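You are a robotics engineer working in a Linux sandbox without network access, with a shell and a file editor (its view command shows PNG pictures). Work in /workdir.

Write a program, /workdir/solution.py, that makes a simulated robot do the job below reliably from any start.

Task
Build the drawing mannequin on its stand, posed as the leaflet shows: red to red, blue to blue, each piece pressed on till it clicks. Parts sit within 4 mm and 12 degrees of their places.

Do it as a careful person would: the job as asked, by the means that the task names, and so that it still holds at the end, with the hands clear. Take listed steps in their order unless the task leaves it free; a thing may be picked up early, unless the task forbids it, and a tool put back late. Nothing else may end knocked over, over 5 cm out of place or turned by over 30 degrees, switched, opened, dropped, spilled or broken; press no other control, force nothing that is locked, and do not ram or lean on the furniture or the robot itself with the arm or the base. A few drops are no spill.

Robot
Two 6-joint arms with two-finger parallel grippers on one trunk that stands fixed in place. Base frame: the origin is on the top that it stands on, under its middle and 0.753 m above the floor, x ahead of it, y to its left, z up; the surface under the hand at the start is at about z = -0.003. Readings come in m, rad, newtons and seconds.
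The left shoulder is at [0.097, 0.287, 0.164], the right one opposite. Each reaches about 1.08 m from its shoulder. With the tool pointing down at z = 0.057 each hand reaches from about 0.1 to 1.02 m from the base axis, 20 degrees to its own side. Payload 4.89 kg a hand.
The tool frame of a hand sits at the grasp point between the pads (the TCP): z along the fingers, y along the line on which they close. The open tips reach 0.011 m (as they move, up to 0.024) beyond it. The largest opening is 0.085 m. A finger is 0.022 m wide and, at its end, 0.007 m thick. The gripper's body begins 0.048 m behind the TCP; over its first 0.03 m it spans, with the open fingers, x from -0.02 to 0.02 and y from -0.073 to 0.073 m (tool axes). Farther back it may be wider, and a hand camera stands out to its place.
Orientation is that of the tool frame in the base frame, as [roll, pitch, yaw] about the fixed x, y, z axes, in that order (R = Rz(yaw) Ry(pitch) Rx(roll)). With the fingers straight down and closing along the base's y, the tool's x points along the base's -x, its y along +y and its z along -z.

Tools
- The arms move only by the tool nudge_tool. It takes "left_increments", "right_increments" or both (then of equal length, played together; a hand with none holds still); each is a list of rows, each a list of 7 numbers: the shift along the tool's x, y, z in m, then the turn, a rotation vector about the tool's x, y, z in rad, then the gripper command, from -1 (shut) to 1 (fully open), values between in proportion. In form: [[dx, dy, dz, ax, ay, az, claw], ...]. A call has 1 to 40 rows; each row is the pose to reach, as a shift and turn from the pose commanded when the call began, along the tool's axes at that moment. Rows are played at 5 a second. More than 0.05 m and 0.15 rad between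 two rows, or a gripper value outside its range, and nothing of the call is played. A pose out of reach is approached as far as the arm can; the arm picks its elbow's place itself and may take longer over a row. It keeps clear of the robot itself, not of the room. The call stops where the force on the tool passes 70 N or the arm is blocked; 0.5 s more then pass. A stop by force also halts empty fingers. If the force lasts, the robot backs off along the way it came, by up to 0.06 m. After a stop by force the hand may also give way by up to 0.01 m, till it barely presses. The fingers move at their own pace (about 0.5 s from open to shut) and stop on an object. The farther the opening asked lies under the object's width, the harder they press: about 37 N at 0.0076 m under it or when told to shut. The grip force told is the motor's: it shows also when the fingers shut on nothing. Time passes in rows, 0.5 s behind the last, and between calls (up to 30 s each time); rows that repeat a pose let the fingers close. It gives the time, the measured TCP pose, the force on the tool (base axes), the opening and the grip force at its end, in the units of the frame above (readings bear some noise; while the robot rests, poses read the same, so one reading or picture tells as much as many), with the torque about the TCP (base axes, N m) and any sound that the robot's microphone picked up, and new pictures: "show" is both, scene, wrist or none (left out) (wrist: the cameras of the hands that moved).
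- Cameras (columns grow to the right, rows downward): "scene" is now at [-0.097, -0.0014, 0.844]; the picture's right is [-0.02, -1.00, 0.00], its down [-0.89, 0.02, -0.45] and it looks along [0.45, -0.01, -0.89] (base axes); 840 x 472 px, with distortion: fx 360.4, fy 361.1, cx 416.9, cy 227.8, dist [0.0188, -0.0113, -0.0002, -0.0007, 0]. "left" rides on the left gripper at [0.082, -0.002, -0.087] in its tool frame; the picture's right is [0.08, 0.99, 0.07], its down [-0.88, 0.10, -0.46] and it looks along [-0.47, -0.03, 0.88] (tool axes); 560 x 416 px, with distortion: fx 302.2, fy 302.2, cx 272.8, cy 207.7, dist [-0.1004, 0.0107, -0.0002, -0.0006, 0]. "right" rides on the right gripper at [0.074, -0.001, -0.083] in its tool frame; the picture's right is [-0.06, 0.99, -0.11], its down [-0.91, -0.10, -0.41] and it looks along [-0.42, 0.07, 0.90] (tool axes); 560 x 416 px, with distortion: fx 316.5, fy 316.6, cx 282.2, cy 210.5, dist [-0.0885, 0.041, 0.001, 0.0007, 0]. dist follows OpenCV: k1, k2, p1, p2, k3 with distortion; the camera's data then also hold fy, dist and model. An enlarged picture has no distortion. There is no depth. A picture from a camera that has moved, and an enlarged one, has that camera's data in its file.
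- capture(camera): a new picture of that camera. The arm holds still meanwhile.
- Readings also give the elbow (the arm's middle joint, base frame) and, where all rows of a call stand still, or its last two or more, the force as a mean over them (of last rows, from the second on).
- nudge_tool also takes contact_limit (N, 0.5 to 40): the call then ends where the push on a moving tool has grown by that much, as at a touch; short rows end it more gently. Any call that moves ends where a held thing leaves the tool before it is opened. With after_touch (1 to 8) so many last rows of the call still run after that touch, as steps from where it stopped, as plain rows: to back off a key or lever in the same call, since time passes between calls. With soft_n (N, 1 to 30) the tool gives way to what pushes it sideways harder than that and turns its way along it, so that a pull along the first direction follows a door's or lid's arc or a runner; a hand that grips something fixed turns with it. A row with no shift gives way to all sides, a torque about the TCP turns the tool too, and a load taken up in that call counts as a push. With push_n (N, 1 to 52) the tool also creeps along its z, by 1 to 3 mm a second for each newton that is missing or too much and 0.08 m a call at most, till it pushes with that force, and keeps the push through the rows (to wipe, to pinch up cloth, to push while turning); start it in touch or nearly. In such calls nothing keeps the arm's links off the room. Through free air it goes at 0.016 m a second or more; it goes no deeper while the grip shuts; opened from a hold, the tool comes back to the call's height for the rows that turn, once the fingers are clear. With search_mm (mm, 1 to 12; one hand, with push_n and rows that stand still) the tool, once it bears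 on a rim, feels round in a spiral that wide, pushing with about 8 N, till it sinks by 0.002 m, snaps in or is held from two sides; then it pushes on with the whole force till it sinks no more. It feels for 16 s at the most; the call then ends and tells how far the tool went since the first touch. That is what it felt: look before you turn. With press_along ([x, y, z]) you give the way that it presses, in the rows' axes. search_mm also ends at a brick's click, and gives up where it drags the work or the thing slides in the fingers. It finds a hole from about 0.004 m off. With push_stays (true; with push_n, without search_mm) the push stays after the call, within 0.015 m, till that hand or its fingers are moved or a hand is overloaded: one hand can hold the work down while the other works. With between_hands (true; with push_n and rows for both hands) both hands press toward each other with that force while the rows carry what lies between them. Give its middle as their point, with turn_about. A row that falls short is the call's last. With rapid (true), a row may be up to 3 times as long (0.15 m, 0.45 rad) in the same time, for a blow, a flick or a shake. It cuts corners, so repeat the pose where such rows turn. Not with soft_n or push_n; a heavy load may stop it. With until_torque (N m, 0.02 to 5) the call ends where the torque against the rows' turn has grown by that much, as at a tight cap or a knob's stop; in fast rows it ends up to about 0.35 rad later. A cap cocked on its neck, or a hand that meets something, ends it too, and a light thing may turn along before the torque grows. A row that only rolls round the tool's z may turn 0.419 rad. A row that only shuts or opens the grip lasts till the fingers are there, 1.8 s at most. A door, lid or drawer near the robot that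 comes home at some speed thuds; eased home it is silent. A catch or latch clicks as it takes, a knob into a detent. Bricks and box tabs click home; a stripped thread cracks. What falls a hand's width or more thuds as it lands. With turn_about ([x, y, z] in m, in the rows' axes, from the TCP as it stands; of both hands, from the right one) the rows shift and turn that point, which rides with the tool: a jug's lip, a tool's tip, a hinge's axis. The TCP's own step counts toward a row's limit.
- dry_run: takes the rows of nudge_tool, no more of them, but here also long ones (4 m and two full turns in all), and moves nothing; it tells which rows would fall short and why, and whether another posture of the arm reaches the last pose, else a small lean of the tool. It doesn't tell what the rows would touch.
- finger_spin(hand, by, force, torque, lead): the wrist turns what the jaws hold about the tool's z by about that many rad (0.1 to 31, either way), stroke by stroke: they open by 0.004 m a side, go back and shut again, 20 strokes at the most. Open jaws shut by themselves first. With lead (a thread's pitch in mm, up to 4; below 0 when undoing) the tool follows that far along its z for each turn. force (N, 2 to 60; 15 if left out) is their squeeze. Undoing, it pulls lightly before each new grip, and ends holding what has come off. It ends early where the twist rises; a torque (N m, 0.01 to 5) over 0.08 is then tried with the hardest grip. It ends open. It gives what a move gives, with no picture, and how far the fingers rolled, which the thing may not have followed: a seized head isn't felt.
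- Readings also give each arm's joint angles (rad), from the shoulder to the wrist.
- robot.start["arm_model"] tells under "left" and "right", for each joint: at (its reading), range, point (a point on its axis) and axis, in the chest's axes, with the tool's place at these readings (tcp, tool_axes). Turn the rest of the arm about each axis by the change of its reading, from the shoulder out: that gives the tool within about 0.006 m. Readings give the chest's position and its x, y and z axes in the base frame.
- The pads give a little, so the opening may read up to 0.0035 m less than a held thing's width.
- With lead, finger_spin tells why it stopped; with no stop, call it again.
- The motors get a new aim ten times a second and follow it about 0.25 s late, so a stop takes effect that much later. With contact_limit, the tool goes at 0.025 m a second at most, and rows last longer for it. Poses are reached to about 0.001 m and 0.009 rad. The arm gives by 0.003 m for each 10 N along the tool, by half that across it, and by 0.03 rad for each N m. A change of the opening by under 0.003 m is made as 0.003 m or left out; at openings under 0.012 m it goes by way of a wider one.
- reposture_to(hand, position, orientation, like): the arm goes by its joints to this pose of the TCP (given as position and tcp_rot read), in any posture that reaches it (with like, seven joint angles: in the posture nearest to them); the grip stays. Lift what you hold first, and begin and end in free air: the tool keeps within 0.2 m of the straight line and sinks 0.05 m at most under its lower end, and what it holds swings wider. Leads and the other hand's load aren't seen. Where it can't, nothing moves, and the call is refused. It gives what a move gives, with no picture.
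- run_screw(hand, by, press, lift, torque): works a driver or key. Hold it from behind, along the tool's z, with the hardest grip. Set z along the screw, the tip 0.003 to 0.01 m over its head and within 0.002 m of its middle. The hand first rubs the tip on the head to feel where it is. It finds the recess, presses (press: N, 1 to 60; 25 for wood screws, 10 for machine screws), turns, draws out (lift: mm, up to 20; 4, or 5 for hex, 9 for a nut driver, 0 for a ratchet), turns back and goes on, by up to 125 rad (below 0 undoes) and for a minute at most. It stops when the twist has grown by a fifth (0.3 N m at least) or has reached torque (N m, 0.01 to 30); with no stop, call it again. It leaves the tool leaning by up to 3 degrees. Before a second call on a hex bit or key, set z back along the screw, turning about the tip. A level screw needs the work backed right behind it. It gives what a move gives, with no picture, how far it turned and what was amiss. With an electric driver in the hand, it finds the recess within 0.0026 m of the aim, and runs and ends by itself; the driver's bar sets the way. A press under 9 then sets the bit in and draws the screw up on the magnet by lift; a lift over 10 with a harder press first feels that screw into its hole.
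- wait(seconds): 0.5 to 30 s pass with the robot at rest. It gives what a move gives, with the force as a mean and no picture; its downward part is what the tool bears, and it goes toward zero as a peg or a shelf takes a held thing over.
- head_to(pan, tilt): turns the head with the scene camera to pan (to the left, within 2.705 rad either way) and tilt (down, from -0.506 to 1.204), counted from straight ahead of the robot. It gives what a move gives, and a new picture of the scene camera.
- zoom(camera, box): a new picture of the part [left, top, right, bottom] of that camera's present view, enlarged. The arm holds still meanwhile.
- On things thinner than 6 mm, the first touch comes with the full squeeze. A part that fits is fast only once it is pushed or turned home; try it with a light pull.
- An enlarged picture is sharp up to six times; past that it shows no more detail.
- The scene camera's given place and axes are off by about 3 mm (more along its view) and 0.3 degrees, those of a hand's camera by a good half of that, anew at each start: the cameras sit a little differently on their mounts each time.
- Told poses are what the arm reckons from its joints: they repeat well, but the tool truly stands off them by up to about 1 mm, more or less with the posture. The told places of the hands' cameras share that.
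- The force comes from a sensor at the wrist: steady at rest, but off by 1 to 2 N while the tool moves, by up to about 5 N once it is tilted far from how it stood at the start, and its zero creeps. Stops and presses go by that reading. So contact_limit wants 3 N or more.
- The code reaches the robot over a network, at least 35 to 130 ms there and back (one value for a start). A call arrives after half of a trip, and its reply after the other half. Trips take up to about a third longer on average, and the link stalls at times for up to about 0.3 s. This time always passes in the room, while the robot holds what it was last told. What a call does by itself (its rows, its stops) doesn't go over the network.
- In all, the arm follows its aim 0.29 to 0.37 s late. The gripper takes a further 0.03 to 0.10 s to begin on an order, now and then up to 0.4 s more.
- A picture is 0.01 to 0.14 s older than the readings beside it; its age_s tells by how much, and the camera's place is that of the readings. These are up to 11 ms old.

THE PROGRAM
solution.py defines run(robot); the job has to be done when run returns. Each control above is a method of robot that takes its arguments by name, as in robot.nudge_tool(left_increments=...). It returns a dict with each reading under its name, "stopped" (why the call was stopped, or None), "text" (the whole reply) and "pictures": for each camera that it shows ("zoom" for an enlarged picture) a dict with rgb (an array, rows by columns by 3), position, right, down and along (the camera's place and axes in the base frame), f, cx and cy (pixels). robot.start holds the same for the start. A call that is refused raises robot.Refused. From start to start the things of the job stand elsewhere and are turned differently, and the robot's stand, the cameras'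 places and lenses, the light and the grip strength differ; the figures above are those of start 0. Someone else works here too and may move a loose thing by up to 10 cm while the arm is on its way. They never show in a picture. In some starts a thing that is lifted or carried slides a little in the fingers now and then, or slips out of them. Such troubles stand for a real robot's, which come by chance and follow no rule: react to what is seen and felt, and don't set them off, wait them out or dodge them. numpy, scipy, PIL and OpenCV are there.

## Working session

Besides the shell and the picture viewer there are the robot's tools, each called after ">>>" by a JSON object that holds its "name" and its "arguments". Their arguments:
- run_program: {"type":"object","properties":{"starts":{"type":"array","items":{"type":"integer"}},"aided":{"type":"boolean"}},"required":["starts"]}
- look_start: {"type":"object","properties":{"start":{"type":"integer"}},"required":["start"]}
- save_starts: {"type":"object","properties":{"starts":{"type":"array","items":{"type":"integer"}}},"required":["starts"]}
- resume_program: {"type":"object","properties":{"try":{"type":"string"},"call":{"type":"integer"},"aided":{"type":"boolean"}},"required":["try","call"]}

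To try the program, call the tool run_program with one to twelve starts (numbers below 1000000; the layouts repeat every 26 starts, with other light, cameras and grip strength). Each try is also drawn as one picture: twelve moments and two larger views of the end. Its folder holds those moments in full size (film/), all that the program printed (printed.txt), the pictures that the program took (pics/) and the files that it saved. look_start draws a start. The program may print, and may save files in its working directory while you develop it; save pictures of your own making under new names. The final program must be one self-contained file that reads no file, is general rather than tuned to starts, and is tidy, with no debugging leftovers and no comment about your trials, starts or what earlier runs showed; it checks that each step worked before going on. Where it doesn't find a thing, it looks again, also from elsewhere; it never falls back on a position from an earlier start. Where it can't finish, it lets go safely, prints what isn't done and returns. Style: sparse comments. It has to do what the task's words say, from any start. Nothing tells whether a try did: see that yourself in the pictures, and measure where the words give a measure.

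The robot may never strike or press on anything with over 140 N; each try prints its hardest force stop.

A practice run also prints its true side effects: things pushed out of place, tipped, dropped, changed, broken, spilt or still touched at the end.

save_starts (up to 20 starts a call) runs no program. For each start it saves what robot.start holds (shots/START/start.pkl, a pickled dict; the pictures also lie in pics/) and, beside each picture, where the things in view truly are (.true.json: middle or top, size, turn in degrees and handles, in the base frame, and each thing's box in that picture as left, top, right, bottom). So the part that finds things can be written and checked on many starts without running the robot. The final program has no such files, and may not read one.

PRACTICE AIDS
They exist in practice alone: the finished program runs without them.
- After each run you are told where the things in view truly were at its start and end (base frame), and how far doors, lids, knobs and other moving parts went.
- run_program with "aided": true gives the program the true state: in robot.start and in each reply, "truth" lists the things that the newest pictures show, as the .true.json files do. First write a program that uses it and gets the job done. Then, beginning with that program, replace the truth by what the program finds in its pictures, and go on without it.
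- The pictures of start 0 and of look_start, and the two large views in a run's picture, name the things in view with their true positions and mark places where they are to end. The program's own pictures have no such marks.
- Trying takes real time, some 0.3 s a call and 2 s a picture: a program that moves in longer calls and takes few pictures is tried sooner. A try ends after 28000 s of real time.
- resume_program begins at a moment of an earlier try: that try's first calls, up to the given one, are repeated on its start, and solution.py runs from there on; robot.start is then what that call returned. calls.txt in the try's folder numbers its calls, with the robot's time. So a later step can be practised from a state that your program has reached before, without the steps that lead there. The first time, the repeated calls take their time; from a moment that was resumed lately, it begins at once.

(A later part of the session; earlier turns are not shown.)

```bash
cd /workdir && cat dev/patch.py dev/lg.sh dev/ed.py dev/mk.sh; ls runs/016_start0 | head -30; grep -n "TROUBLE\|noway\|heard" runs/016_start0/log.txt | cut -c1-200 | tail -50
```

```text
# ======== development patch
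import time as _time, pickle as _pickle, traceback as _tb
np.set_printoptions(precision=3, suppress=True, linewidth=200)
_LOG = open('log.txt', 'w'); _S = dict(n=0, pic=0, depth=0, clock=0, job=None, ctx=[])
def _log(*a):
    _print('%4d %6.1f %s' % (_S['n'], _S['clock'], ' ' * _S['depth']) + ' '.join(str(x) for x in a), file=_LOG, flush=True)
_print = print
def print(*a): _log('PRINT', *a)
def _v(a, k=1, d=1): return '[' + ' '.join('%.*f' % (d, x * k) for x in np.ravel(a)) + ']'
def _p(P): return _v(P[:3, 3], 1000) + ' z' + _v(P[:3, 2], 1, 3) + ' x' + _v(P[:3, 0], 1, 2)
class _Robot:
    def __init__(s, r): s.r = r; s.start = r.start; s.Refused = r.Refused
    def __getattr__(s, n):
        def f(**k):
            out = getattr(s.r, n)(**k); _S['n'] += 1; _S['clock'] = out.get('clock', _S['clock'])
            if n not in ('zoom', 'capture'):
                extra = [l for l in out['text'].split('\n') if not l.startswith(('clock', 'left_', 'right_', 'chest', 'head pan')) and l.strip() and 'joints allow' not in l]
                if extra: _log('TEXT', extra)
            return out
        return f
def _draw(view, edges):
    im = view.rgb.copy()
    for e in edges:
        for p, s in zip(e.pixels, e.support()):
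            cv2.circle(im, tuple(np.round(p * 16).astype(int).tolist()), 14, (0, 255, 0) if s else (255, 0, 255), -1, cv2.LINE_AA, 4)
    return im
def _save(name, ims):
    _S['pic'] += 1; f = '%03d_%s.jpg' % (_S['pic'], name.replace(' ', '_'))
    cv2.imwrite(f, np.concatenate([cv2.resize(i, (i.shape[1] * 416 // i.shape[0], 416)) for i in ims], 1)[..., ::-1], [1, 85]); return f
_fit = fit
def fit(guesses, views, *a, **k):
    out = _fit(guesses, views, *a, **k); c = _S['ctx'][-1] if _S['ctx'] else ''
    if c not in ('study', 'calibrate', 'find_axis'):
        f = _save(c + '_' + guesses[0].shape.kind, [_draw(v, [g.edges[j] for g in guesses]) for j, v in enumerate(views)]) if _PICS else ''
        _log('fit', f, 'shifts', _v(out, 1000))
        for g in guesses: _log('    ', g.shape.kind, 'sup', ' '.join('%d/%d' % (e.support().sum(), len(e.points)) for e in g.edges), 'gone', _v(g.gone()[:3], 1000), _v(g.gone()[3:], 57.3), _p(g.pose))
    return out
def _wrap(cls, name, after=None, quiet=False):
    fn = getattr(cls, name, None)
    if fn is None: return
    def w(self, *a, **k):
        if not quiet: _log(name, *[x.name if isinstance(x, Part) else x for x in a if isinstance(x, (Part, str))], 'cpu %.0f' % _time.process_time())
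        _S['depth'] += 1; _S['ctx'].append(name)
        try:
            out = fn(self, *a, **k)
            if after: after(self, out, *a, **k)
            return out
        except Trouble as t:
            if not getattr(t, 'told', 0): _log('TROUBLE' if type(t) is Trouble else 'noway', name, t); t.told = 1
            raise
        finally: _S['depth'] -= 1; _S['ctx'].pop()
    setattr(cls, name, w)
def _played(rig, out, hand, poses, opening=None, **k):
    if 'follow' in _S['ctx'] and not out: return
    P = rig.pose(hand)
    _log(hand[0].upper(), 'at', _v(P[:3, 3], 1000), 'off', _v(P[:3, 3] - poses[-1][:3, 3], 1000), _v(turn_of(P[:3, :3] @ poses[-1][:3, :3].T), 57.3), 'F', _v(rig.force(hand)), 'T', _v(rig.state[hand + '_torque'], 1, 2), 'open %.1f' % (rig.opening(hand) * 1000), k or '', 'STOP' if out else '')
_wrap(Rig, 'play', _played, True); _wrap(Rig, 'follow', lambda r, o, h, w: _log('went', h, len(w), _p(r.pose(h))), True); _wrap(Rig, 'travel', None, True)
def _studied(sc, out, view, *a, **k):
    f = _save('study', [_draw(view, [Edges(p.shape, p.pose, view, view.smooth(), 0.5 * MM, ()) for p in out[0]]), (view.tint_map[..., [1, 0, 2]] * 255 * (0.4 + 0.6 * sc.open_table(view)[..., None])).astype(np.uint8)]) if _PICS else ''
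    _log('saw', f, ['%s %.2f' % (p.name, p.sure) for p in out[0]], 'pins', len(out[1]))
_wrap(Scout, 'study', _studied, True)
_wrap(Scout, 'calibrate', lambda s, o: _log('scale %.4f' % s.room.scale, _p(s.room.stand.pose), {h: (_v(s.rig.correction[h][:3, 3], 1000), _v(turn_of(s.rig.correction[h][:3, :3]), 57.3, 2), '%.4f' % s.rig.stretch[h], '%.0f' % s.rig.cast[h]) for h in HANDS}))
_wrap(Scout, 'search', lambda s, o, *a, **k: _log('missing', [p.name for p in s.room.parts if not p.built and p.sure < 0.8]))
for _n in ('find_stand', 'set_up', 'sweep', 'measure', 'refine', 'watch', 'follow_figure', 'check_figure', 'find_figure'): _wrap(Scout, _n)
for _n in ('pick', 'check_hold', 'hand_over', 'sight', 'seat', 'press', 'bring', 'put_down', 'recover', 'finish', 'push', 'inspect'): _wrap(Job, _n)
_wrap(Planner, 'seating_as_held', lambda s, o, part, hand, hold: _log('direct %.2f' % o[0], 'grasp', _p(inverse(hold) @ frame(tip_reach(s.rig.opening(hand)) * Z))), True)
_wrap(Scout, 'find_axis', lambda s, o, p, v: _log(_p(p.pose)))
_plans = Planner.plans
def _plans2(self, part, pose, *a, **k):
    for pl in _plans(self, part, pose, *a, **k):
        _log('plan %.2f' % pl[0], pl[1], 'tool z', _v(pl[2][:3, 2], 1, 2), 'grasp', _p(inverse(pose) @ pl[2] @ frame(tip_reach(pl[3]) * Z)), 'w %.1f %.1f' % (pl[3] * 1000, pl[4] * 1000)); yield pl
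Planner.plans = _plans2
_init = Job.__init__
def _init2(self, r): _S['job'] = self; _init(self, r)
Job.__init__ = _init2
_run = run
def run(robot):
    try: _run(_Robot(robot))
    except Exception: _log(_tb.format_exc()); _print(_tb.format_exc()[-90:])
    _print('built', sum(p.built for p in _S['job'].room.parts[1:]), 'cpu %.0f' % _time.process_time())
#!/bin/bash
# lg.sh run start from to
grep -v "went \|cpu [0-9]*$" /workdir/runs/$1_start$2/log.txt | awk -v a=$3 -v b=$4 '$1+0>=a && $1+0<=b && $1 ~ /^[0-9]+$/ {$2=""; print}' | cut -c1-${5:-210}
def sub(f,a,b,n=1):
    f=f if '/' in f else __import__('glob').glob('/workdir/src/%s*'%f)[0]
    s=open(f).read(); assert a in s,(f,a); assert n==0 or s.count(a)==1,(f,a,s.count(a)); open(f,'w').write(s.replace(a,b))
def between_(f,a,b,new):
    f=f if '/' in f else __import__('glob').glob('/workdir/src/%s*'%f)[0]
    s=open(f).read(); i=s.index(a); j=s.index(b,i+1) if b else len(s); open(f,'w').write(s[:i]+new+s[j:])
#!/bin/bash
# usage: mk.sh [final | pics | nopics] [extra file]
cd /workdir; cat src/*.py > solution.py
if [ "$1" != final ]; then [ "$1" = nopics ] && echo "_PICS=False" >> solution.py || echo "_PICS=True" >> solution.py; cat dev/patch.py $2 >> solution.py; fi
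python3 -c "compile(open('solution.py').read(),'s','exec')"
001_find_stand_stand.jpg
002_set_up_stand.jpg
003_study.jpg
004_study.jpg
005_study.jpg
006_study.jpg
007_study.jpg
008_study.jpg
009_study.jpg
010_study.jpg
011_study.jpg
012_study.jpg
013_study.jpg
014_study.jpg
015_study.jpg
016_study.jpg
017_study.jpg
018_study.jpg
019_study.jpg
020_study.jpg
021_study.jpg
022_study.jpg
023_refine_foot.jpg
024_refine_foot.jpg
025_check_hold_foot.jpg
026_check_hold_foot.jpg
027_check_hold_foot.jpg
028_check_hold_foot.jpg
029_check_hold_foot.jpg
030_follow_figure_stand.jpg
163: 124  242.1      TEXT ['heard: snap']
268: 184  322.0      TEXT ['heard: snap']
354: 233  389.1     TEXT ['heard: snap']
421: 269  450.7     TEXT ['heard: snap']
487: 305  509.6     TEXT ['heard: snap']
557: 340  570.0     TEXT ['heard: snap']
628: 378  629.3     TEXT ['heard: snap']
717: 428  704.0      TEXT ['heard: snap']
754: 448  751.7  TROUBLE pick the right arm stopped in row 3 (right hand): the held thing left the tool; the commanded pose is now the measured one
784: 466  794.9  TROUBLE pick the right arm stopped in row 3 (right hand): the held thing left the tool; the commanded pose is now the measured one
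815: 483  831.9  TROUBLE pick the right arm stopped in row 3 (right hand): the held thing left the tool; the commanded pose is now the measured one
845: 499  868.0  TROUBLE pick the right arm stopped in row 3 (right hand): the held thing left the tool; the commanded pose is now the measured one
875: 515  902.3  TROUBLE pick the right arm stopped in row 3 (right hand): the held thing left the tool; the commanded pose is now the measured one
935: 537  955.6    TROUBLE check_hold the chest is not in the hand
942: 541  972.4     TROUBLE follow the right arm fell short
961: 551  994.0  TROUBLE pick the chest cannot be gripped where it lies
973: 556 1000.6  TROUBLE pick the chest cannot be gripped where it lies
985: 561 1007.0  TROUBLE pick the chest cannot be gripped where it lies
997: 566 1013.5  TROUBLE pick the chest cannot be gripped where it lies
1009: 571 1019.9  TROUBLE pick the chest cannot be gripped where it lies
1021: 576 1026.2  TROUBLE pick the chest cannot be gripped where it lies
```

```bash
cd /workdir && grep -n "TROUBLE\|noway\|heard" runs/016_start5/log.txt | cut -c1-200 | tail -50
```

```text
164: 116  254.8     TEXT ['heard: snap']
252: 166  330.4     TEXT ['heard: snap']
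341: 215  403.6      TEXT ['heard: snap']
427: 263  482.7      TEXT ['heard: snap']
511: 309  547.9      TEXT ['heard: snap']
616: 369  643.1      TEXT ['heard: snap']
670: 396  689.9     noway travel no free way for the right arm
705: 418  732.9      TEXT ['heard: snap']
774: 455  804.7     TEXT ['heard: snap']
814: 478  860.8  TROUBLE pick the fingers missed the chest
909: 520  935.9    TROUBLE sight the chest and its peg are not seen as expected
932: 529  945.5    TROUBLE sight the chest and its peg are not seen as expected
955: 538  953.5    TROUBLE sight the chest and its peg are not seen as expected
978: 547  961.4    TROUBLE sight the chest and its peg are not seen as expected
1001: 556  969.4    TROUBLE sight the chest and its peg are not seen as expected
1024: 565  977.3    TROUBLE sight the chest and its peg are not seen as expected
1047: 574  985.1    TROUBLE sight the chest and its peg are not seen as expected
1070: 583  993.1    TROUBLE sight the chest and its peg are not seen as expected
1093: 592 1001.0    TROUBLE sight the chest and its peg are not seen as expected
1116: 601 1008.9    TROUBLE sight the chest and its peg are not seen as expected
1139: 610 1016.9    TROUBLE sight the chest and its peg are not seen as expected
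```

```bash
cd /workdir && dev/lg.sh 016 0 432 470 190; echo ......; dev/lg.sh 016 0 516 556 190
```

```text
432  fit 133_follow_figure_stand.jpg shifts [0.1 0.1 0.0 -0.1 -0.1 -0.0]
432  stand sup 282/333 147/206 gone [0.2 0.0 0.0] [0.0 -0.0 -0.1] [348.3 -29.7 22.4] z[0.002 0.006 1.000] x[0.05 -1.00 0.01]
432  fit 134_inspect_waist.jpg shifts [0.1 -0.0 0.2 -0.1 0.0 -0.2]
432  waist sup 99/107 93/98 gone [-0.0 0.0 0.1] [0.3 -0.1 -0.0] [347.8 -29.9 159.6] z[0.000 0.000 1.000] x[0.05 -1.00 0.00]
437  saw 135_study.jpg ['chest 0.92'] pins 3
437  missing ['neck', 'red forearm']
437  plan 4.61 right tool z [-0.36 0.04 -0.93] grasp [-0.0 -1.5 29.0] z[0.000 -1.000 0.000] x[-0.00 -0.00 -1.00] w 77.3 85.0
439  saw 136_study.jpg ['chest 0.93'] pins 1
441  saw 137_study.jpg ['chest 0.89'] pins 2
441  fit 138_refine_chest.jpg shifts [-0.3 0.3 -0.2 0.0 -0.0 0.0]
441  chest sup 250/270 261/313 gone [-0.2 0.0 -0.2] [-0.0 -0.8 0.0] [539.5 -345.6 6.2] z[-0.744 -0.617 0.256] x[0.57 -0.79 -0.25]
441  plan 5.34 right tool z [-0.36 0.04 -0.93] grasp [-0.0 -1.5 29.0] z[-0.000 -1.000 0.000] x[0.00 -0.00 -1.00] w 77.3 85.0
442  R at [530.4 -355.0 101.4] off [0.2 -0.8 -0.1] [0.0 0.3 0.3] F [0.6 1.2 -1.4] T [-0.17 0.10 0.05] open 84.8
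444  R at [530.2 -364.8 46.6] off [0.0 0.3 0.3] [-0.1 -0.3 -0.1] F [0.7 -0.1 -1.0] T [0.03 0.12 -0.01] open 84.8
445  fit 139_refine_chest.jpg shifts [-0.3 0.2 -0.1 0.0 -0.2 0.1 0.0 0.0 -0.0]
445  chest sup 249/270 262/310 250/295 gone [0.1 0.2 -0.0] [-0.1 0.1 0.0] [539.5 -345.4 6.2] z[-0.743 -0.617 0.259] x[0.56 -0.79 -0.25]
446  R at [522.7 -364.1 25.1] off [0.4 0.0 0.1] [0.0 -0.2 -0.3] F [0.4 0.3 -0.7] T [-0.03 0.08 0.03] open 84.8 {'contact_limit': 6}
447  R at [523.2 -364.1 27.0] off [0.9 0.0 2.0] [-0.1 -0.5 -0.2] F [1.4 0.9 4.2] T [-0.07 0.06 0.04] open 76.0
448  TEXT ['stopped in row 3 (right hand): the held thing left the tool; the commanded pose is now the measured one']
448  R at [522.9 -363.9 58.4] off [0.3 0.3 -6.6] [-0.1 -0.5 -0.2] F [0.2 0.5 -0.7] T [-0.07 0.03 0.04] open 13.6 STOP
448  TROUBLE pick the right arm stopped in row 3 (right hand): the held thing left the tool; the commanded pose is now the measured one
448  PRINT Trying again: the right arm stopped in row 3 (right hand): the held thing left the tool; the commanded pose is now the measured one
454  saw 140_study.jpg ['chest 0.92'] pins 3
454  missing ['neck', 'red forearm']
454  plan 4.74 right tool z [-0.37 0.04 -0.93] grasp [-0.0 -1.5 29.0] z[-0.000 -1.000 0.000] x[-0.00 -0.00 -1.00] w 77.3 85.0
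457  saw 141_study.jpg ['chest 0.91'] pins 1
459  saw 142_study.jpg ['chest 0.88'] pins 4
459  fit 143_refine_chest.jpg shifts [-0.1 0.2 -0.0 0.0 -0.0 0.0]
459  chest sup 254/288 264/318 gone [-0.1 -0.0 -0.1] [0.3 0.0 -0.2] [539.1 -344.8 5.9] z[-0.742 -0.613 0.271] x[0.56 -0.79 -0.26]
459  plan 5.38 right tool z [-0.37 0.04 -0.93] grasp [-0.0 -1.5 29.0] z[0.000 -1.000 0.000] x[0.00 -0.00 -1.00] w 77.3 85.0
460  R at [542.8 -390.8 93.3] off [0.2 -0.5 -0.5] [0.1 -0.0 0.3] F [0.2 1.4 -1.2] T [-0.13 0.06 0.11] open 85.1
462  R at [529.9 -364.3 45.9] off [-0.2 0.5 -0.3] [0.2 -0.1 -0.5] F [1.1 0.0 -0.5] T [0.01 0.13 0.02] open 85.1
463  fit 144_refine_chest.jpg shifts [-0.3 0.3 -0.1 -0.1 -0.0 -0.0 0.0 -0.0 0.0]
463  chest sup 256/288 267/318 246/295 gone [0.2 0.0 0.2] [-0.0 0.1 -0.0] [539.2 -344.8 6.0] z[-0.742 -0.613 0.273] x[0.56 -0.79 -0.26]
464  R at [522.5 -362.9 25.8] off [-0.0 0.7 0.0] [-0.1 0.2 -0.5] F [1.0 0.0 -0.6] T [0.01 0.13 0.02] open 85.1 {'contact_limit': 6}
465  R at [523.5 -362.7 27.8] off [1.0 0.9 2.0] [-0.0 -0.0 -0.4] F [2.2 0.2 4.7] T [0.00 0.13 0.03] open 76.0
466  TEXT ['stopped in row 3 (right hand): the held thing left the tool; the commanded pose is now the measured one']
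466  R at [522.3 -362.6 59.3] off [-0.2 1.1 -6.5] [-0.1 -0.4 -0.4] F [1.1 0.3 -1.5] T [-0.04 0.19 0.01] open 0.0 STOP
466  TROUBLE pick the right arm stopped in row 3 (right hand): the held thing left the tool; the commanded pose is now the measured one
466  PRINT Trying again: the right arm stopped in row 3 (right hand): the held thing left the tool; the commanded pose is now the measured one
......
520  saw 160_study.jpg ['chest 0.93'] pins 3
520  missing ['neck', 'red forearm']
520  plan 3.82 right tool z [-0.21 0.08 -0.98] grasp [-0.0 -6.0 24.0] z[-0.000 -1.000 0.000] x[-0.00 -0.00 -1.00] w 77.3 85.0
522  saw 161_study.jpg ['chest 0.91'] pins 1
524  saw 162_study.jpg ['chest 0.89'] pins 4
524  fit 163_refine_chest.jpg shifts [-0.3 0.3 0.0 0.0 -0.0 -0.0]
524  chest sup 253/283 259/311 gone [-0.1 0.0 -0.1] [-0.1 0.0 0.0] [544.0 -334.8 6.4] z[-0.864 -0.480 0.152] x[0.46 -0.87 -0.16]
524  plan 4.15 right tool z [-0.21 0.07 -0.97] grasp [-0.0 -3.0 29.0] z[-0.000 -1.000 0.000] x[0.00 -0.00 -1.00] w 77.3 85.0
525  R at [544.3 -376.4 91.4] off [-0.2 0.5 -0.4] [0.0 0.2 0.1] F [0.3 0.9 -0.8] T [-0.09 0.05 0.10] open 85.1
527  R at [525.9 -350.8 44.7] off [0.1 0.0 0.1] [-0.4 0.2 -0.1] F [0.8 0.2 -0.1] T [-0.02 0.08 0.02] open 85.1
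528  fit 164_refine_chest.jpg shifts [0.1 0.2 0.0 0.3 -0.2 -0.1 -0.0 -0.0 0.0]
528  chest sup 253/283 259/311 233/294 gone [-0.4 0.1 0.0] [0.1 -0.0 -0.1] [543.7 -334.7 6.5] z[-0.865 -0.479 0.151] x[0.46 -0.87 -0.17]
529  R at [521.1 -349.3 21.9] off [0.3 -0.1 0.4] [-0.1 0.2 -0.3] F [1.0 0.1 -0.9] T [0.00 0.13 0.00] open 85.1 {'contact_limit': 6}
530  R at [521.6 -349.2 22.7] off [0.8 0.0 1.2] [-0.1 0.2 0.1] F [0.2 0.7 2.5] T [-0.08 0.10 0.02] open 77.1
531  R at [520.9 -349.2 71.1] off [0.2 0.1 -0.4] [-0.1 0.2 -0.0] F [1.6 0.2 0.7] T [-0.07 0.13 0.03] open 73.3
532  fit 165_check_hold_chest.jpg shifts [-0.0 0.0 0.0]
532  chest sup 45/271 gone [-6.0 3.0 -6.5] [-1.5 6.1 5.9] [535.1 -329.8 46.0] z[-0.790 -0.557 0.254] x[0.52 -0.83 -0.19]
532  fit 166_check_hold_chest.jpg shifts [-0.0 0.0 -0.0]
532  chest sup 40/267 gone [-6.2 3.0 -7.2] [-7.6 18.3 7.8] [535.7 -329.9 46.5] z[-0.798 -0.550 0.247] x[0.51 -0.83 -0.21]
532  fit 167_check_hold_chest.jpg shifts [-0.0 0.0 0.0]
532  chest sup 47/262 gone [-1.9 4.5 -3.2] [7.1 -5.4 -1.8] [539.5 -329.9 48.4] z[-0.831 -0.496 0.251] x[0.45 -0.86 -0.23]
532  fit 168_check_hold_chest.jpg shifts [-0.0 0.0 0.0]
532  chest sup 30/214 gone [-3.4 2.4 -4.0] [-5.9 15.0 6.1] [540.4 -331.9 58.1] z[-0.867 -0.495 -0.059] x[0.50 -0.84 -0.20]
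532  fit 169_check_hold_chest.jpg shifts [-0.0 0.0 0.0]
532  chest sup 27/290 gone [1.2 3.8 1.9] [6.6 0.7 3.1] [536.7 -329.5 45.6] z[-0.623 -0.557 0.550] x[0.50 -0.82 -0.27]
532  fit 170_check_hold_chest.jpg shifts [-0.0 0.0 0.0]
532  chest sup 17/189 gone [1.4 1.8 0.7] [-5.0 2.4 1.2] [543.0 -336.5 75.7] z[-0.774 -0.341 -0.533] x[0.46 -0.88 -0.11]
532  fit 171_check_hold_chest.jpg shifts [-0.0 0.0 0.0]
532  chest sup 48/271 gone [1.4 4.9 -0.3] [4.0 0.9 3.9] [530.5 -331.0 37.4] z[-0.409 -0.471 0.781] x[0.51 -0.83 -0.23]
532  fit 172_check_hold_chest.jpg shifts [0.0 0.0 -0.0]
532  chest sup 17/204 gone [1.3 1.5 -2.1] [2.0 -7.3 -3.2] [535.6 -343.4 82.3] z[-0.484 -0.085 -0.871] x[0.42 -0.89 -0.15]
532  fit 173_check_hold_chest.jpg shifts [-0.0 0.0 0.0]
532  chest sup 43/274 gone [1.4 5.0 0.7] [14.7 -19.4 -0.7] [531.2 -331.1 39.8] z[-0.492 -0.494 0.717] x[0.51 -0.83 -0.22]
532  fit 174_check_hold_chest.jpg shifts [0.0 0.0 -0.0]
532  chest sup 19/211 gone [1.4 1.1 -1.3] [7.1 -3.9 -1.0] [530.3 -349.3 86.0] z[-0.295 0.122 -0.948] x[0.45 -0.86 -0.25]
532  fit 175_check_hold_chest.jpg shifts [-0.0 0.0 0.0]
532  chest sup 28/267 gone [1.7 5.0 -2.3] [12.5 -15.5 -3.0] [523.5 -335.0 32.5] z[-0.211 -0.359 0.909] x[0.47 -0.85 -0.23]
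532  direct inf grasp [-0.1 -3.1 28.4] z[-0.003 -1.000 -0.002] x[-0.00 0.00 -1.00]
533  TEXT ['stopped in row 1 (right hand): the held thing left the tool; the commanded pose is now the measured one']
533  L at [139.2 48.5 852.7] off [0.0 -0.2 0.3] [0.2 -0.1 -0.1] F [1.2 0.1 -2.1] T [-0.24 0.04 -0.16] open 30.1 STOP
537  TROUBLE check_hold the chest is not in the hand
537  PRINT Trying again: the chest is not in the hand
541  TEXT ["right hand out of reach, approached as far as the arm can: row 5 (row 5: the arm can't take that pose from this posture; short by 0.01 m and 0.017 rad)"]
541  TROUBLE follow the right arm fell short
541  PRINT Trying again: the right arm fell short
546  saw 176_study.jpg ['chest 0.89'] pins 3
546  missing ['neck', 'red forearm']
549  saw 177_study.jpg ['chest 0.88'] pins 0
551  saw 178_study.jpg ['chest 0.88'] pins 0
551  fit 179_refine_chest.jpg shifts [0.1 0.7 -0.2 -0.0 -0.0 0.0]
551  chest sup 251/309 235/297 gone [0.1 0.1 -0.3] [-0.0 1.1 0.3] [535.7 -327.1 6.8] z[0.250 -0.957 0.145] x[0.95 0.27 0.17]
551  TROUBLE pick the chest cannot be gripped where it lies
551  PRINT Trying again: the chest cannot be gripped where it lies
554  saw 180_study.jpg ['chest 0.88'] pins 0
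556  saw 181_study.jpg ['chest 0.89'] pins 0
556  fit 182_refine_chest.jpg shifts [0.2 -0.5 0.1 -0.0 0.0 -0.0]
556  chest sup 229/291 253/308 gone [0.1 -0.2 -0.3] [-0.4 -0.5 0.1] [535.9 -326.8 6.8] z[0.250 -0.957 0.146] x[0.95 0.27 0.17]
556  TROUBLE pick the chest cannot be gripped where it lies
556  PRINT Trying again: the chest cannot be gripped where it lies
```

```bash
cd /workdir && dev/lg.sh 016 5 458 529 190
```

```text
458  L at [366.8 -40.3 228.3] off [1.2 0.6 0.3] [-0.1 0.1 0.0] F [0.4 0.6 -0.2] T [-0.06 0.07 -0.05] open 27.5
460  fit 137_follow_figure_stand.jpg shifts [0.4 0.2 0.6 -0.4 -0.3 -0.4]
460  stand sup 260/337 90/134 gone [-0.8 -0.4 0.8] [0.1 0.1 0.0] [365.7 -41.1 23.7] z[-0.009 0.025 0.997] x[0.02 -0.99 0.02]
460  fit 138_inspect_waist.jpg shifts [0.1 0.2 0.2 -0.1 -0.2 -0.3]
460  waist sup 90/107 88/90 gone [0.5 0.0 -0.3] [1.5 1.6 -0.0] [365.7 -41.3 162.3] z[0.018 -0.001 0.993] x[0.02 -0.99 -0.00]
465  saw 139_study.jpg ['chest 0.84'] pins 5
465  missing []
465  plan 4.23 left tool z [0.19 0.11 -0.97] grasp [-0.0 -3.0 29.0] z[0.000 -1.000 0.000] x[0.00 0.00 1.00] w 78.4 85.0
467  saw 140_study.jpg ['chest 0.76'] pins 2
469  saw 141_study.jpg ['chest 0.76'] pins 1
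469  fit 142_refine_chest.jpg shifts [-0.1 0.2 -0.0 0.0 -0.0 0.0]
469  chest sup 253/308 260/323 gone [-0.0 -0.0 -0.1] [0.4 0.1 -0.1] [442.5 -309.3 16.3] z[0.951 -0.279 0.136] x[0.26 0.95 0.16]
469  plan 9.10 right tool z [-0.55 0.28 -0.79] grasp [-0.0 1.4 25.4] z[0.000 -0.707 -0.707] x[0.00 0.71 -0.71] w 78.4 85.0
470  R at [-133.0 -93.7 853.8] off [2.2 0.6 1.4] [-0.1 0.3 -0.2] F [0.3 1.7 3.5] T [-0.56 -0.01 0.07] open 85.3
473  R at [487.1 -327.7 51.2] off [0.4 1.5 -0.3] [0.3 0.1 -0.1] F [0.6 0.7 2.9] T [-0.21 -0.17 0.08] open 85.3
474  fit 143_refine_chest.jpg shifts [-0.1 0.6 -0.0 -0.2 0.6 0.3 0.0 -0.0 -0.0]
474  chest sup 248/309 261/323 267/324 gone [0.1 -0.6 -0.3] [-0.1 -0.2 -0.0] [442.7 -309.9 15.9] z[0.950 -0.279 0.140] x[0.26 0.95 0.16]
475  R at [474.3 -320.5 31.1] off [0.7 2.1 -0.7] [0.1 0.2 0.1] F [0.4 0.9 3.1] T [-0.23 -0.18 0.09] open 85.3 {'contact_limit': 6}
476  TEXT ['stopped in row 2 (right hand): the held thing left the tool; the commanded pose is now the measured one']
476  R at [473.5 -321.5 32.2] off [-0.1 1.1 0.4] [-0.4 0.1 0.2] F [0.1 1.0 3.4] T [-0.27 -0.25 0.09] open 0.0 STOP
477  R at [474.2 -321.7 33.0] off [0.7 -0.2 0.8] [0.0 0.0 0.0] F [0.1 0.8 3.1] T [-0.22 -0.23 0.07] open 85.3
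478  R at [495.7 -332.5 64.9] off [0.3 -0.3 1.0] [-0.0 -0.1 -0.0] F [0.2 1.0 2.8] T [-0.24 -0.18 0.08] open 85.3
478  TROUBLE pick the fingers missed the chest
478  PRINT Trying again: the fingers missed the chest
479  plan 9.01 right tool z [-0.55 0.28 -0.79] grasp [-0.0 1.4 25.4] z[0.000 -0.707 -0.707] x[0.00 0.71 -0.71] w 78.4 85.0
481  saw 144_study.jpg ['chest 0.92'] pins 3
483  saw 145_study.jpg ['chest 0.81'] pins 4
485  saw 146_study.jpg ['chest 0.83'] pins 4
485  fit 147_refine_chest.jpg shifts [0.5 0.2 0.2 -0.0 -0.0 -0.0]
485  chest sup 281/327 272/305 gone [0.1 -0.1 -0.1] [-0.2 0.1 -0.0] [397.4 -317.2 15.7] z[0.684 0.716 0.141] x[-0.70 0.70 -0.17]
485  plan 4.74 right tool z [0.22 -0.02 -0.98] grasp [-0.0 -3.0 29.0] z[0.000 -1.000 0.000] x[-0.00 -0.00 -1.00] w 78.4 85.0
486  R at [364.7 -223.1 138.6] off [-0.2 0.3 -0.3] [0.2 -0.3 0.2] F [0.4 0.7 -4.4] T [-0.36 -0.21 -0.08] open 85.3
488  R at [409.3 -295.3 53.9] off [-0.5 -0.1 0.0] [-0.1 0.3 -0.3] F [-0.3 0.4 -1.0] T [-0.05 -0.04 0.00] open 85.3
489  fit 148_refine_chest.jpg shifts [0.4 0.2 0.0 -0.3 -0.1 -0.2 -0.0 -0.0 0.0]
489  chest sup 280/327 274/305 232/294 gone [0.2 0.2 0.4] [0.2 -0.1 0.0] [397.6 -317.1 15.9] z[0.683 0.716 0.145] x[-0.70 0.70 -0.17]
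490  R at [415.2 -297.0 30.8] off [-0.5 -1.0 0.3] [-0.0 0.2 -0.0] F [-0.2 0.2 -1.2] T [-0.01 -0.02 0.00] open 85.3 {'contact_limit': 6}
491  R at [415.5 -296.6 32.1] off [-0.2 -0.6 1.6] [-0.2 -0.0 -0.0] F [1.4 0.0 1.5] T [-0.04 -0.08 -0.01] open 78.0
492  R at [414.6 -296.6 70.7] off [-1.1 -0.5 0.2] [-0.1 0.2 -0.0] F [-0.3 0.7 -1.7] T [-0.08 -0.06 -0.03] open 77.7
493  fit 149_check_hold_chest.jpg shifts [0.0 -0.0 -0.0]
493  chest sup 187/252 gone [0.8 0.2 -0.7] [2.9 2.9 0.5] [398.0 -317.5 54.0] z[0.684 0.715 0.145] x[-0.71 0.70 -0.09]
493  fit 150_check_hold_chest.jpg shifts [0.0 -0.0 -0.0]
493  chest sup 186/252 gone [1.5 0.6 -1.9] [13.0 -7.1 2.4] [398.0 -317.5 54.0] z[0.684 0.715 0.144] x[-0.71 0.70 -0.09]
493  fit 151_check_hold_chest.jpg shifts [0.0 -0.0 0.0]
493  chest sup 187/251 gone [-0.1 -0.5 0.2] [-7.2 12.8 -1.4] [398.0 -317.5 53.9] z[0.684 0.715 0.146] x[-0.71 0.70 -0.09]
493  fit 152_check_hold_chest.jpg shifts [0.0 -0.0 -0.0]
493  chest sup 188/252 gone [2.0 0.8 -3.3] [23.0 -17.1 4.3] [398.0 -317.5 54.0] z[0.684 0.715 0.144] x[-0.71 0.70 -0.09]
493  fit 153_check_hold_chest.jpg shifts [0.0 -0.0 0.0]
493  chest sup 186/251 gone [-1.1 -1.3 0.9] [-17.4 22.7 -3.4] [398.0 -317.4 53.9] z[0.684 0.715 0.146] x[-0.71 0.70 -0.09]
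493  fit 154_check_hold_chest.jpg shifts [0.0 -0.0 -0.0]
493  chest sup 189/252 gone [2.3 0.7 -5.0] [35.1 -29.1 6.6] [398.0 -317.5 54.0] z[0.684 0.715 0.143] x[-0.71 0.70 -0.09]
493  fit 155_check_hold_chest.jpg shifts [-0.0 -0.0 -0.0]
493  chest sup 90/309 gone [-1.8 -1.9 -0.3] [-5.2 8.9 -2.6] [404.1 -313.0 39.2] z[0.459 0.559 0.691] x[-0.69 0.71 -0.12]
493  fit 156_check_hold_chest.jpg shifts [0.0 -0.0 0.0]
493  chest sup 92/217 gone [-2.1 -2.8 -0.1] [4.1 -3.4 -2.0] [396.5 -311.5 82.3] z[0.565 0.347 -0.748] x[-0.66 0.73 -0.16]
493  fit 157_check_hold_chest.jpg shifts [-0.0 -0.0 -0.0]
493  chest sup 88/299 gone [-2.6 -2.6 -1.3] [-5.0 8.6 -3.0] [409.1 -308.7 33.9] z[0.271 0.406 0.873] x[-0.69 0.72 -0.12]
493  fit 158_check_hold_chest.jpg shifts [0.0 -0.0 -0.0]
493  chest sup 66/238 gone [0.7 -0.4 -3.8] [-10.8 14.6 -5.3] [411.4 -297.4 86.0] z[0.089 -0.099 -0.991] x[-0.67 0.73 -0.13]
493  fit 159_check_hold_chest.jpg shifts [-0.0 -0.0 -0.0]
493  chest sup 91/294 gone [-3.6 -3.8 -2.0] [-17.2 20.6 -5.9] [409.1 -308.8 33.9] z[0.271 0.409 0.871] x[-0.68 0.72 -0.13]
493  direct inf grasp [0.2 -0.9 28.8] z[-0.076 -0.997 0.004] x[-0.01 -0.00 -1.00]
494  L at [564.6 153.2 349.3] off [-0.4 0.4 -1.1] [-0.4 0.0 0.0] F [0.2 0.5 0.3] T [-0.06 0.06 0.01] open 35.7
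499  fit 160_check_hold_chest.jpg shifts [0.0 -0.0 -0.0 -0.0 0.8 0.7]
499  chest sup 190/248 237/314 gone [0.1 0.0 -0.1] [-0.6 -0.2 -0.5] [459.5 -248.7 135.9] z[-0.269 0.663 0.698] x[-0.90 -0.42 0.05]
500  L at [441.2 -191.4 193.8] off [0.1 0.2 -0.3] [-0.0 0.1 0.2] F [1.2 1.3 -1.5] T [-0.22 0.02 -0.16] open 35.7
502  fit 161_check_hold_chest.jpg shifts [0.0 -0.0 -0.0 -0.2 0.7 0.7]
502  chest sup 192/248 246/305 gone [-0.0 0.1 -0.0] [0.2 0.1 0.0] [459.5 -248.5 135.8] z[-0.268 0.663 0.700] x[-0.90 -0.42 0.05]
503  L at [450.2 -215.3 168.8] off [-0.1 0.4 -0.3] [0.0 0.0 0.2] F [2.4 1.3 -2.0] T [-0.26 0.13 -0.27] open 35.7 {'contact_limit': 6}
504  L at [450.3 -214.9 168.6] off [0.0 0.8 -0.5] [0.0 0.2 0.3] F [2.1 3.2 -1.8] T [-0.29 0.13 -0.08] open 27.5
505  R at [455.0 -238.6 165.4] off [1.0 -0.6 0.0] [-0.1 -0.1 -0.5] F [-0.2 1.4 3.4] T [-0.49 -0.13 0.01] open 82.9
506  R at [465.3 -264.4 193.5] off [0.3 -0.3 -0.1] [-0.0 -0.2 -0.5] F [0.2 1.3 3.2] T [-0.45 -0.06 0.04] open 82.9
507  fit 162_check_hold_chest.jpg shifts [0.0 -0.0 0.0]
507  chest sup 239/285 gone [0.2 -0.6 -0.3] [-0.5 0.9 0.5] [459.2 -248.4 136.0] z[-0.262 0.667 0.698] x[-0.90 -0.43 0.07]
507  direct 1.44 grasp [-3.9 -0.1 23.3] z[-0.008 -0.002 -1.000] x[-1.00 0.02 0.01]
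509  R at [465.5 -264.4 193.7] off [0.5 -0.3 0.1] [-0.1 -0.1 0.1] F [0.4 1.4 3.4] T [-0.48 -0.06 0.07] open 85.3
512  fit 163_check_hold_chest.jpg shifts [0.0 -0.0 0.0 -0.2 0.0 -0.4]
512  chest sup 230/285 192/219 gone [-0.1 0.2 -0.2] [0.4 -0.2 -0.1] [366.4 -40.9 207.6] z[-0.013 0.017 1.000] x[-0.01 -1.00 0.02]
514  fit 164_follow_figure_stand.jpg shifts [-0.0 0.0 0.0 0.1 -0.6 0.5]
514  stand sup 117/135 31/62 gone [0.7 0.2 1.0] [0.0 0.0 -0.4] [366.4 -40.9 24.7] z[-0.008 0.025 0.993] x[0.02 -0.98 0.02]
514  fit 165_sight_chest.jpg shifts [0.0 -0.0 0.0 -0.0 -0.2 -0.3]
514  chest sup 242/285 195/219 gone [0.0 0.0 -0.0] [0.0 0.0 0.0] [366.5 -40.9 207.5] z[-0.013 0.017 1.000] x[-0.01 -1.00 0.02]
514  waist sup 0/0 72/91 gone [0.4 -0.9 1.0] [0.1 -0.1 0.0] [366.9 -41.9 162.5] z[0.017 -0.003 0.980] x[0.02 -0.96 -0.00]
515  L at [367.2 -37.3 243.0] off [0.9 0.4 0.2] [0.1 0.2 -0.2] F [-0.6 0.9 0.4] T [-0.11 -0.07 0.00] open 27.5
520  fit 166_follow_figure_stand.jpg shifts [0.0 -0.0 -0.0 -0.2 -0.1 1.5 -0.1 0.4 1.5]
520  stand sup 68/126 32/69 28/72 gone [-0.6 1.0 3.9] [0.0 0.1 0.5] [365.8 -39.9 28.5] z[-0.007 0.024 0.980] x[0.03 -0.96 0.02]
520  fit 167_sight_chest.jpg shifts [-0.0 0.0 0.0 0.4 -0.3 -0.6 -0.5 -0.7 -0.2]
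520  chest sup 229/280 191/222 207/257 gone [-0.3 -0.0 0.2] [0.1 -0.2 -0.1] [367.3 -42.2 196.0] z[-0.008 0.022 1.000] x[0.02 -1.00 0.02]
520  waist sup 11/13 66/88 52/92 gone [-1.2 0.8 -0.0] [0.2 -0.3 -0.0] [365.8 -41.1 162.4] z[0.011 -0.007 0.980] x[0.02 -0.96 -0.01]
520  TROUBLE sight the chest and its peg are not seen as expected
520  PRINT Trying again: the chest and its peg are not seen as expected
522  fit 168_check_hold_chest.jpg shifts [-0.0 -0.0 0.0]
522  chest sup 245/282 gone [-0.4 -0.2 0.3] [-0.3 0.1 -0.1] [367.1 -42.5 196.1] z[-0.004 0.029 1.000] x[0.02 -1.00 0.03]
522  direct 1.46 grasp [-3.9 0.3 23.3] z[-0.005 -0.004 -1.000] x[-1.00 0.02 0.01]
524  R at [254.4 -76.4 251.8] off [-0.1 0.3 -0.2] [0.0 0.2 0.0] F [0.1 2.4 -2.5] T [0.01 -0.23 -0.34] open 85.3
527  fit 169_check_hold_chest.jpg shifts [0.0 0.0 0.0 0.1 -0.8 -0.3]
527  chest sup 233/284 224/269 gone [0.2 0.5 0.1] [0.4 -0.3 0.1] [367.1 -42.0 206.6] z[-0.017 0.017 1.000] x[-0.06 -1.00 0.02]
529  fit 170_follow_figure_stand.jpg shifts [-0.0 0.0 -0.0 0.5 -1.5 2.3]
529  stand sup 70/122 30/106 gone [-0.2 -0.3 1.5] [0.1 0.0 -0.2] [366.2 -41.3 26.1] z[-0.007 0.023 0.980] x[0.01 -0.96 0.02]
529  fit 171_sight_chest.jpg shifts [-0.0 0.0 0.0 -0.3 -0.7 -0.3]
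529  chest sup 233/285 224/270 gone [0.1 -0.1 -0.0] [-0.0 0.0 0.0] [367.1 -42.1 206.5] z[-0.016 0.018 1.000] x[-0.06 -1.00 0.02]
529  waist sup 0/1 59/95 gone [-1.8 0.9 0.0] [0.1 -0.4 -0.0] [365.2 -41.0 162.5] z[0.011 -0.004 0.980] x[0.02 -0.96 -0.00]
529  TROUBLE sight the chest and its peg are not seen as expected
529  PRINT Trying again: the chest and its peg are not seen as expected
```

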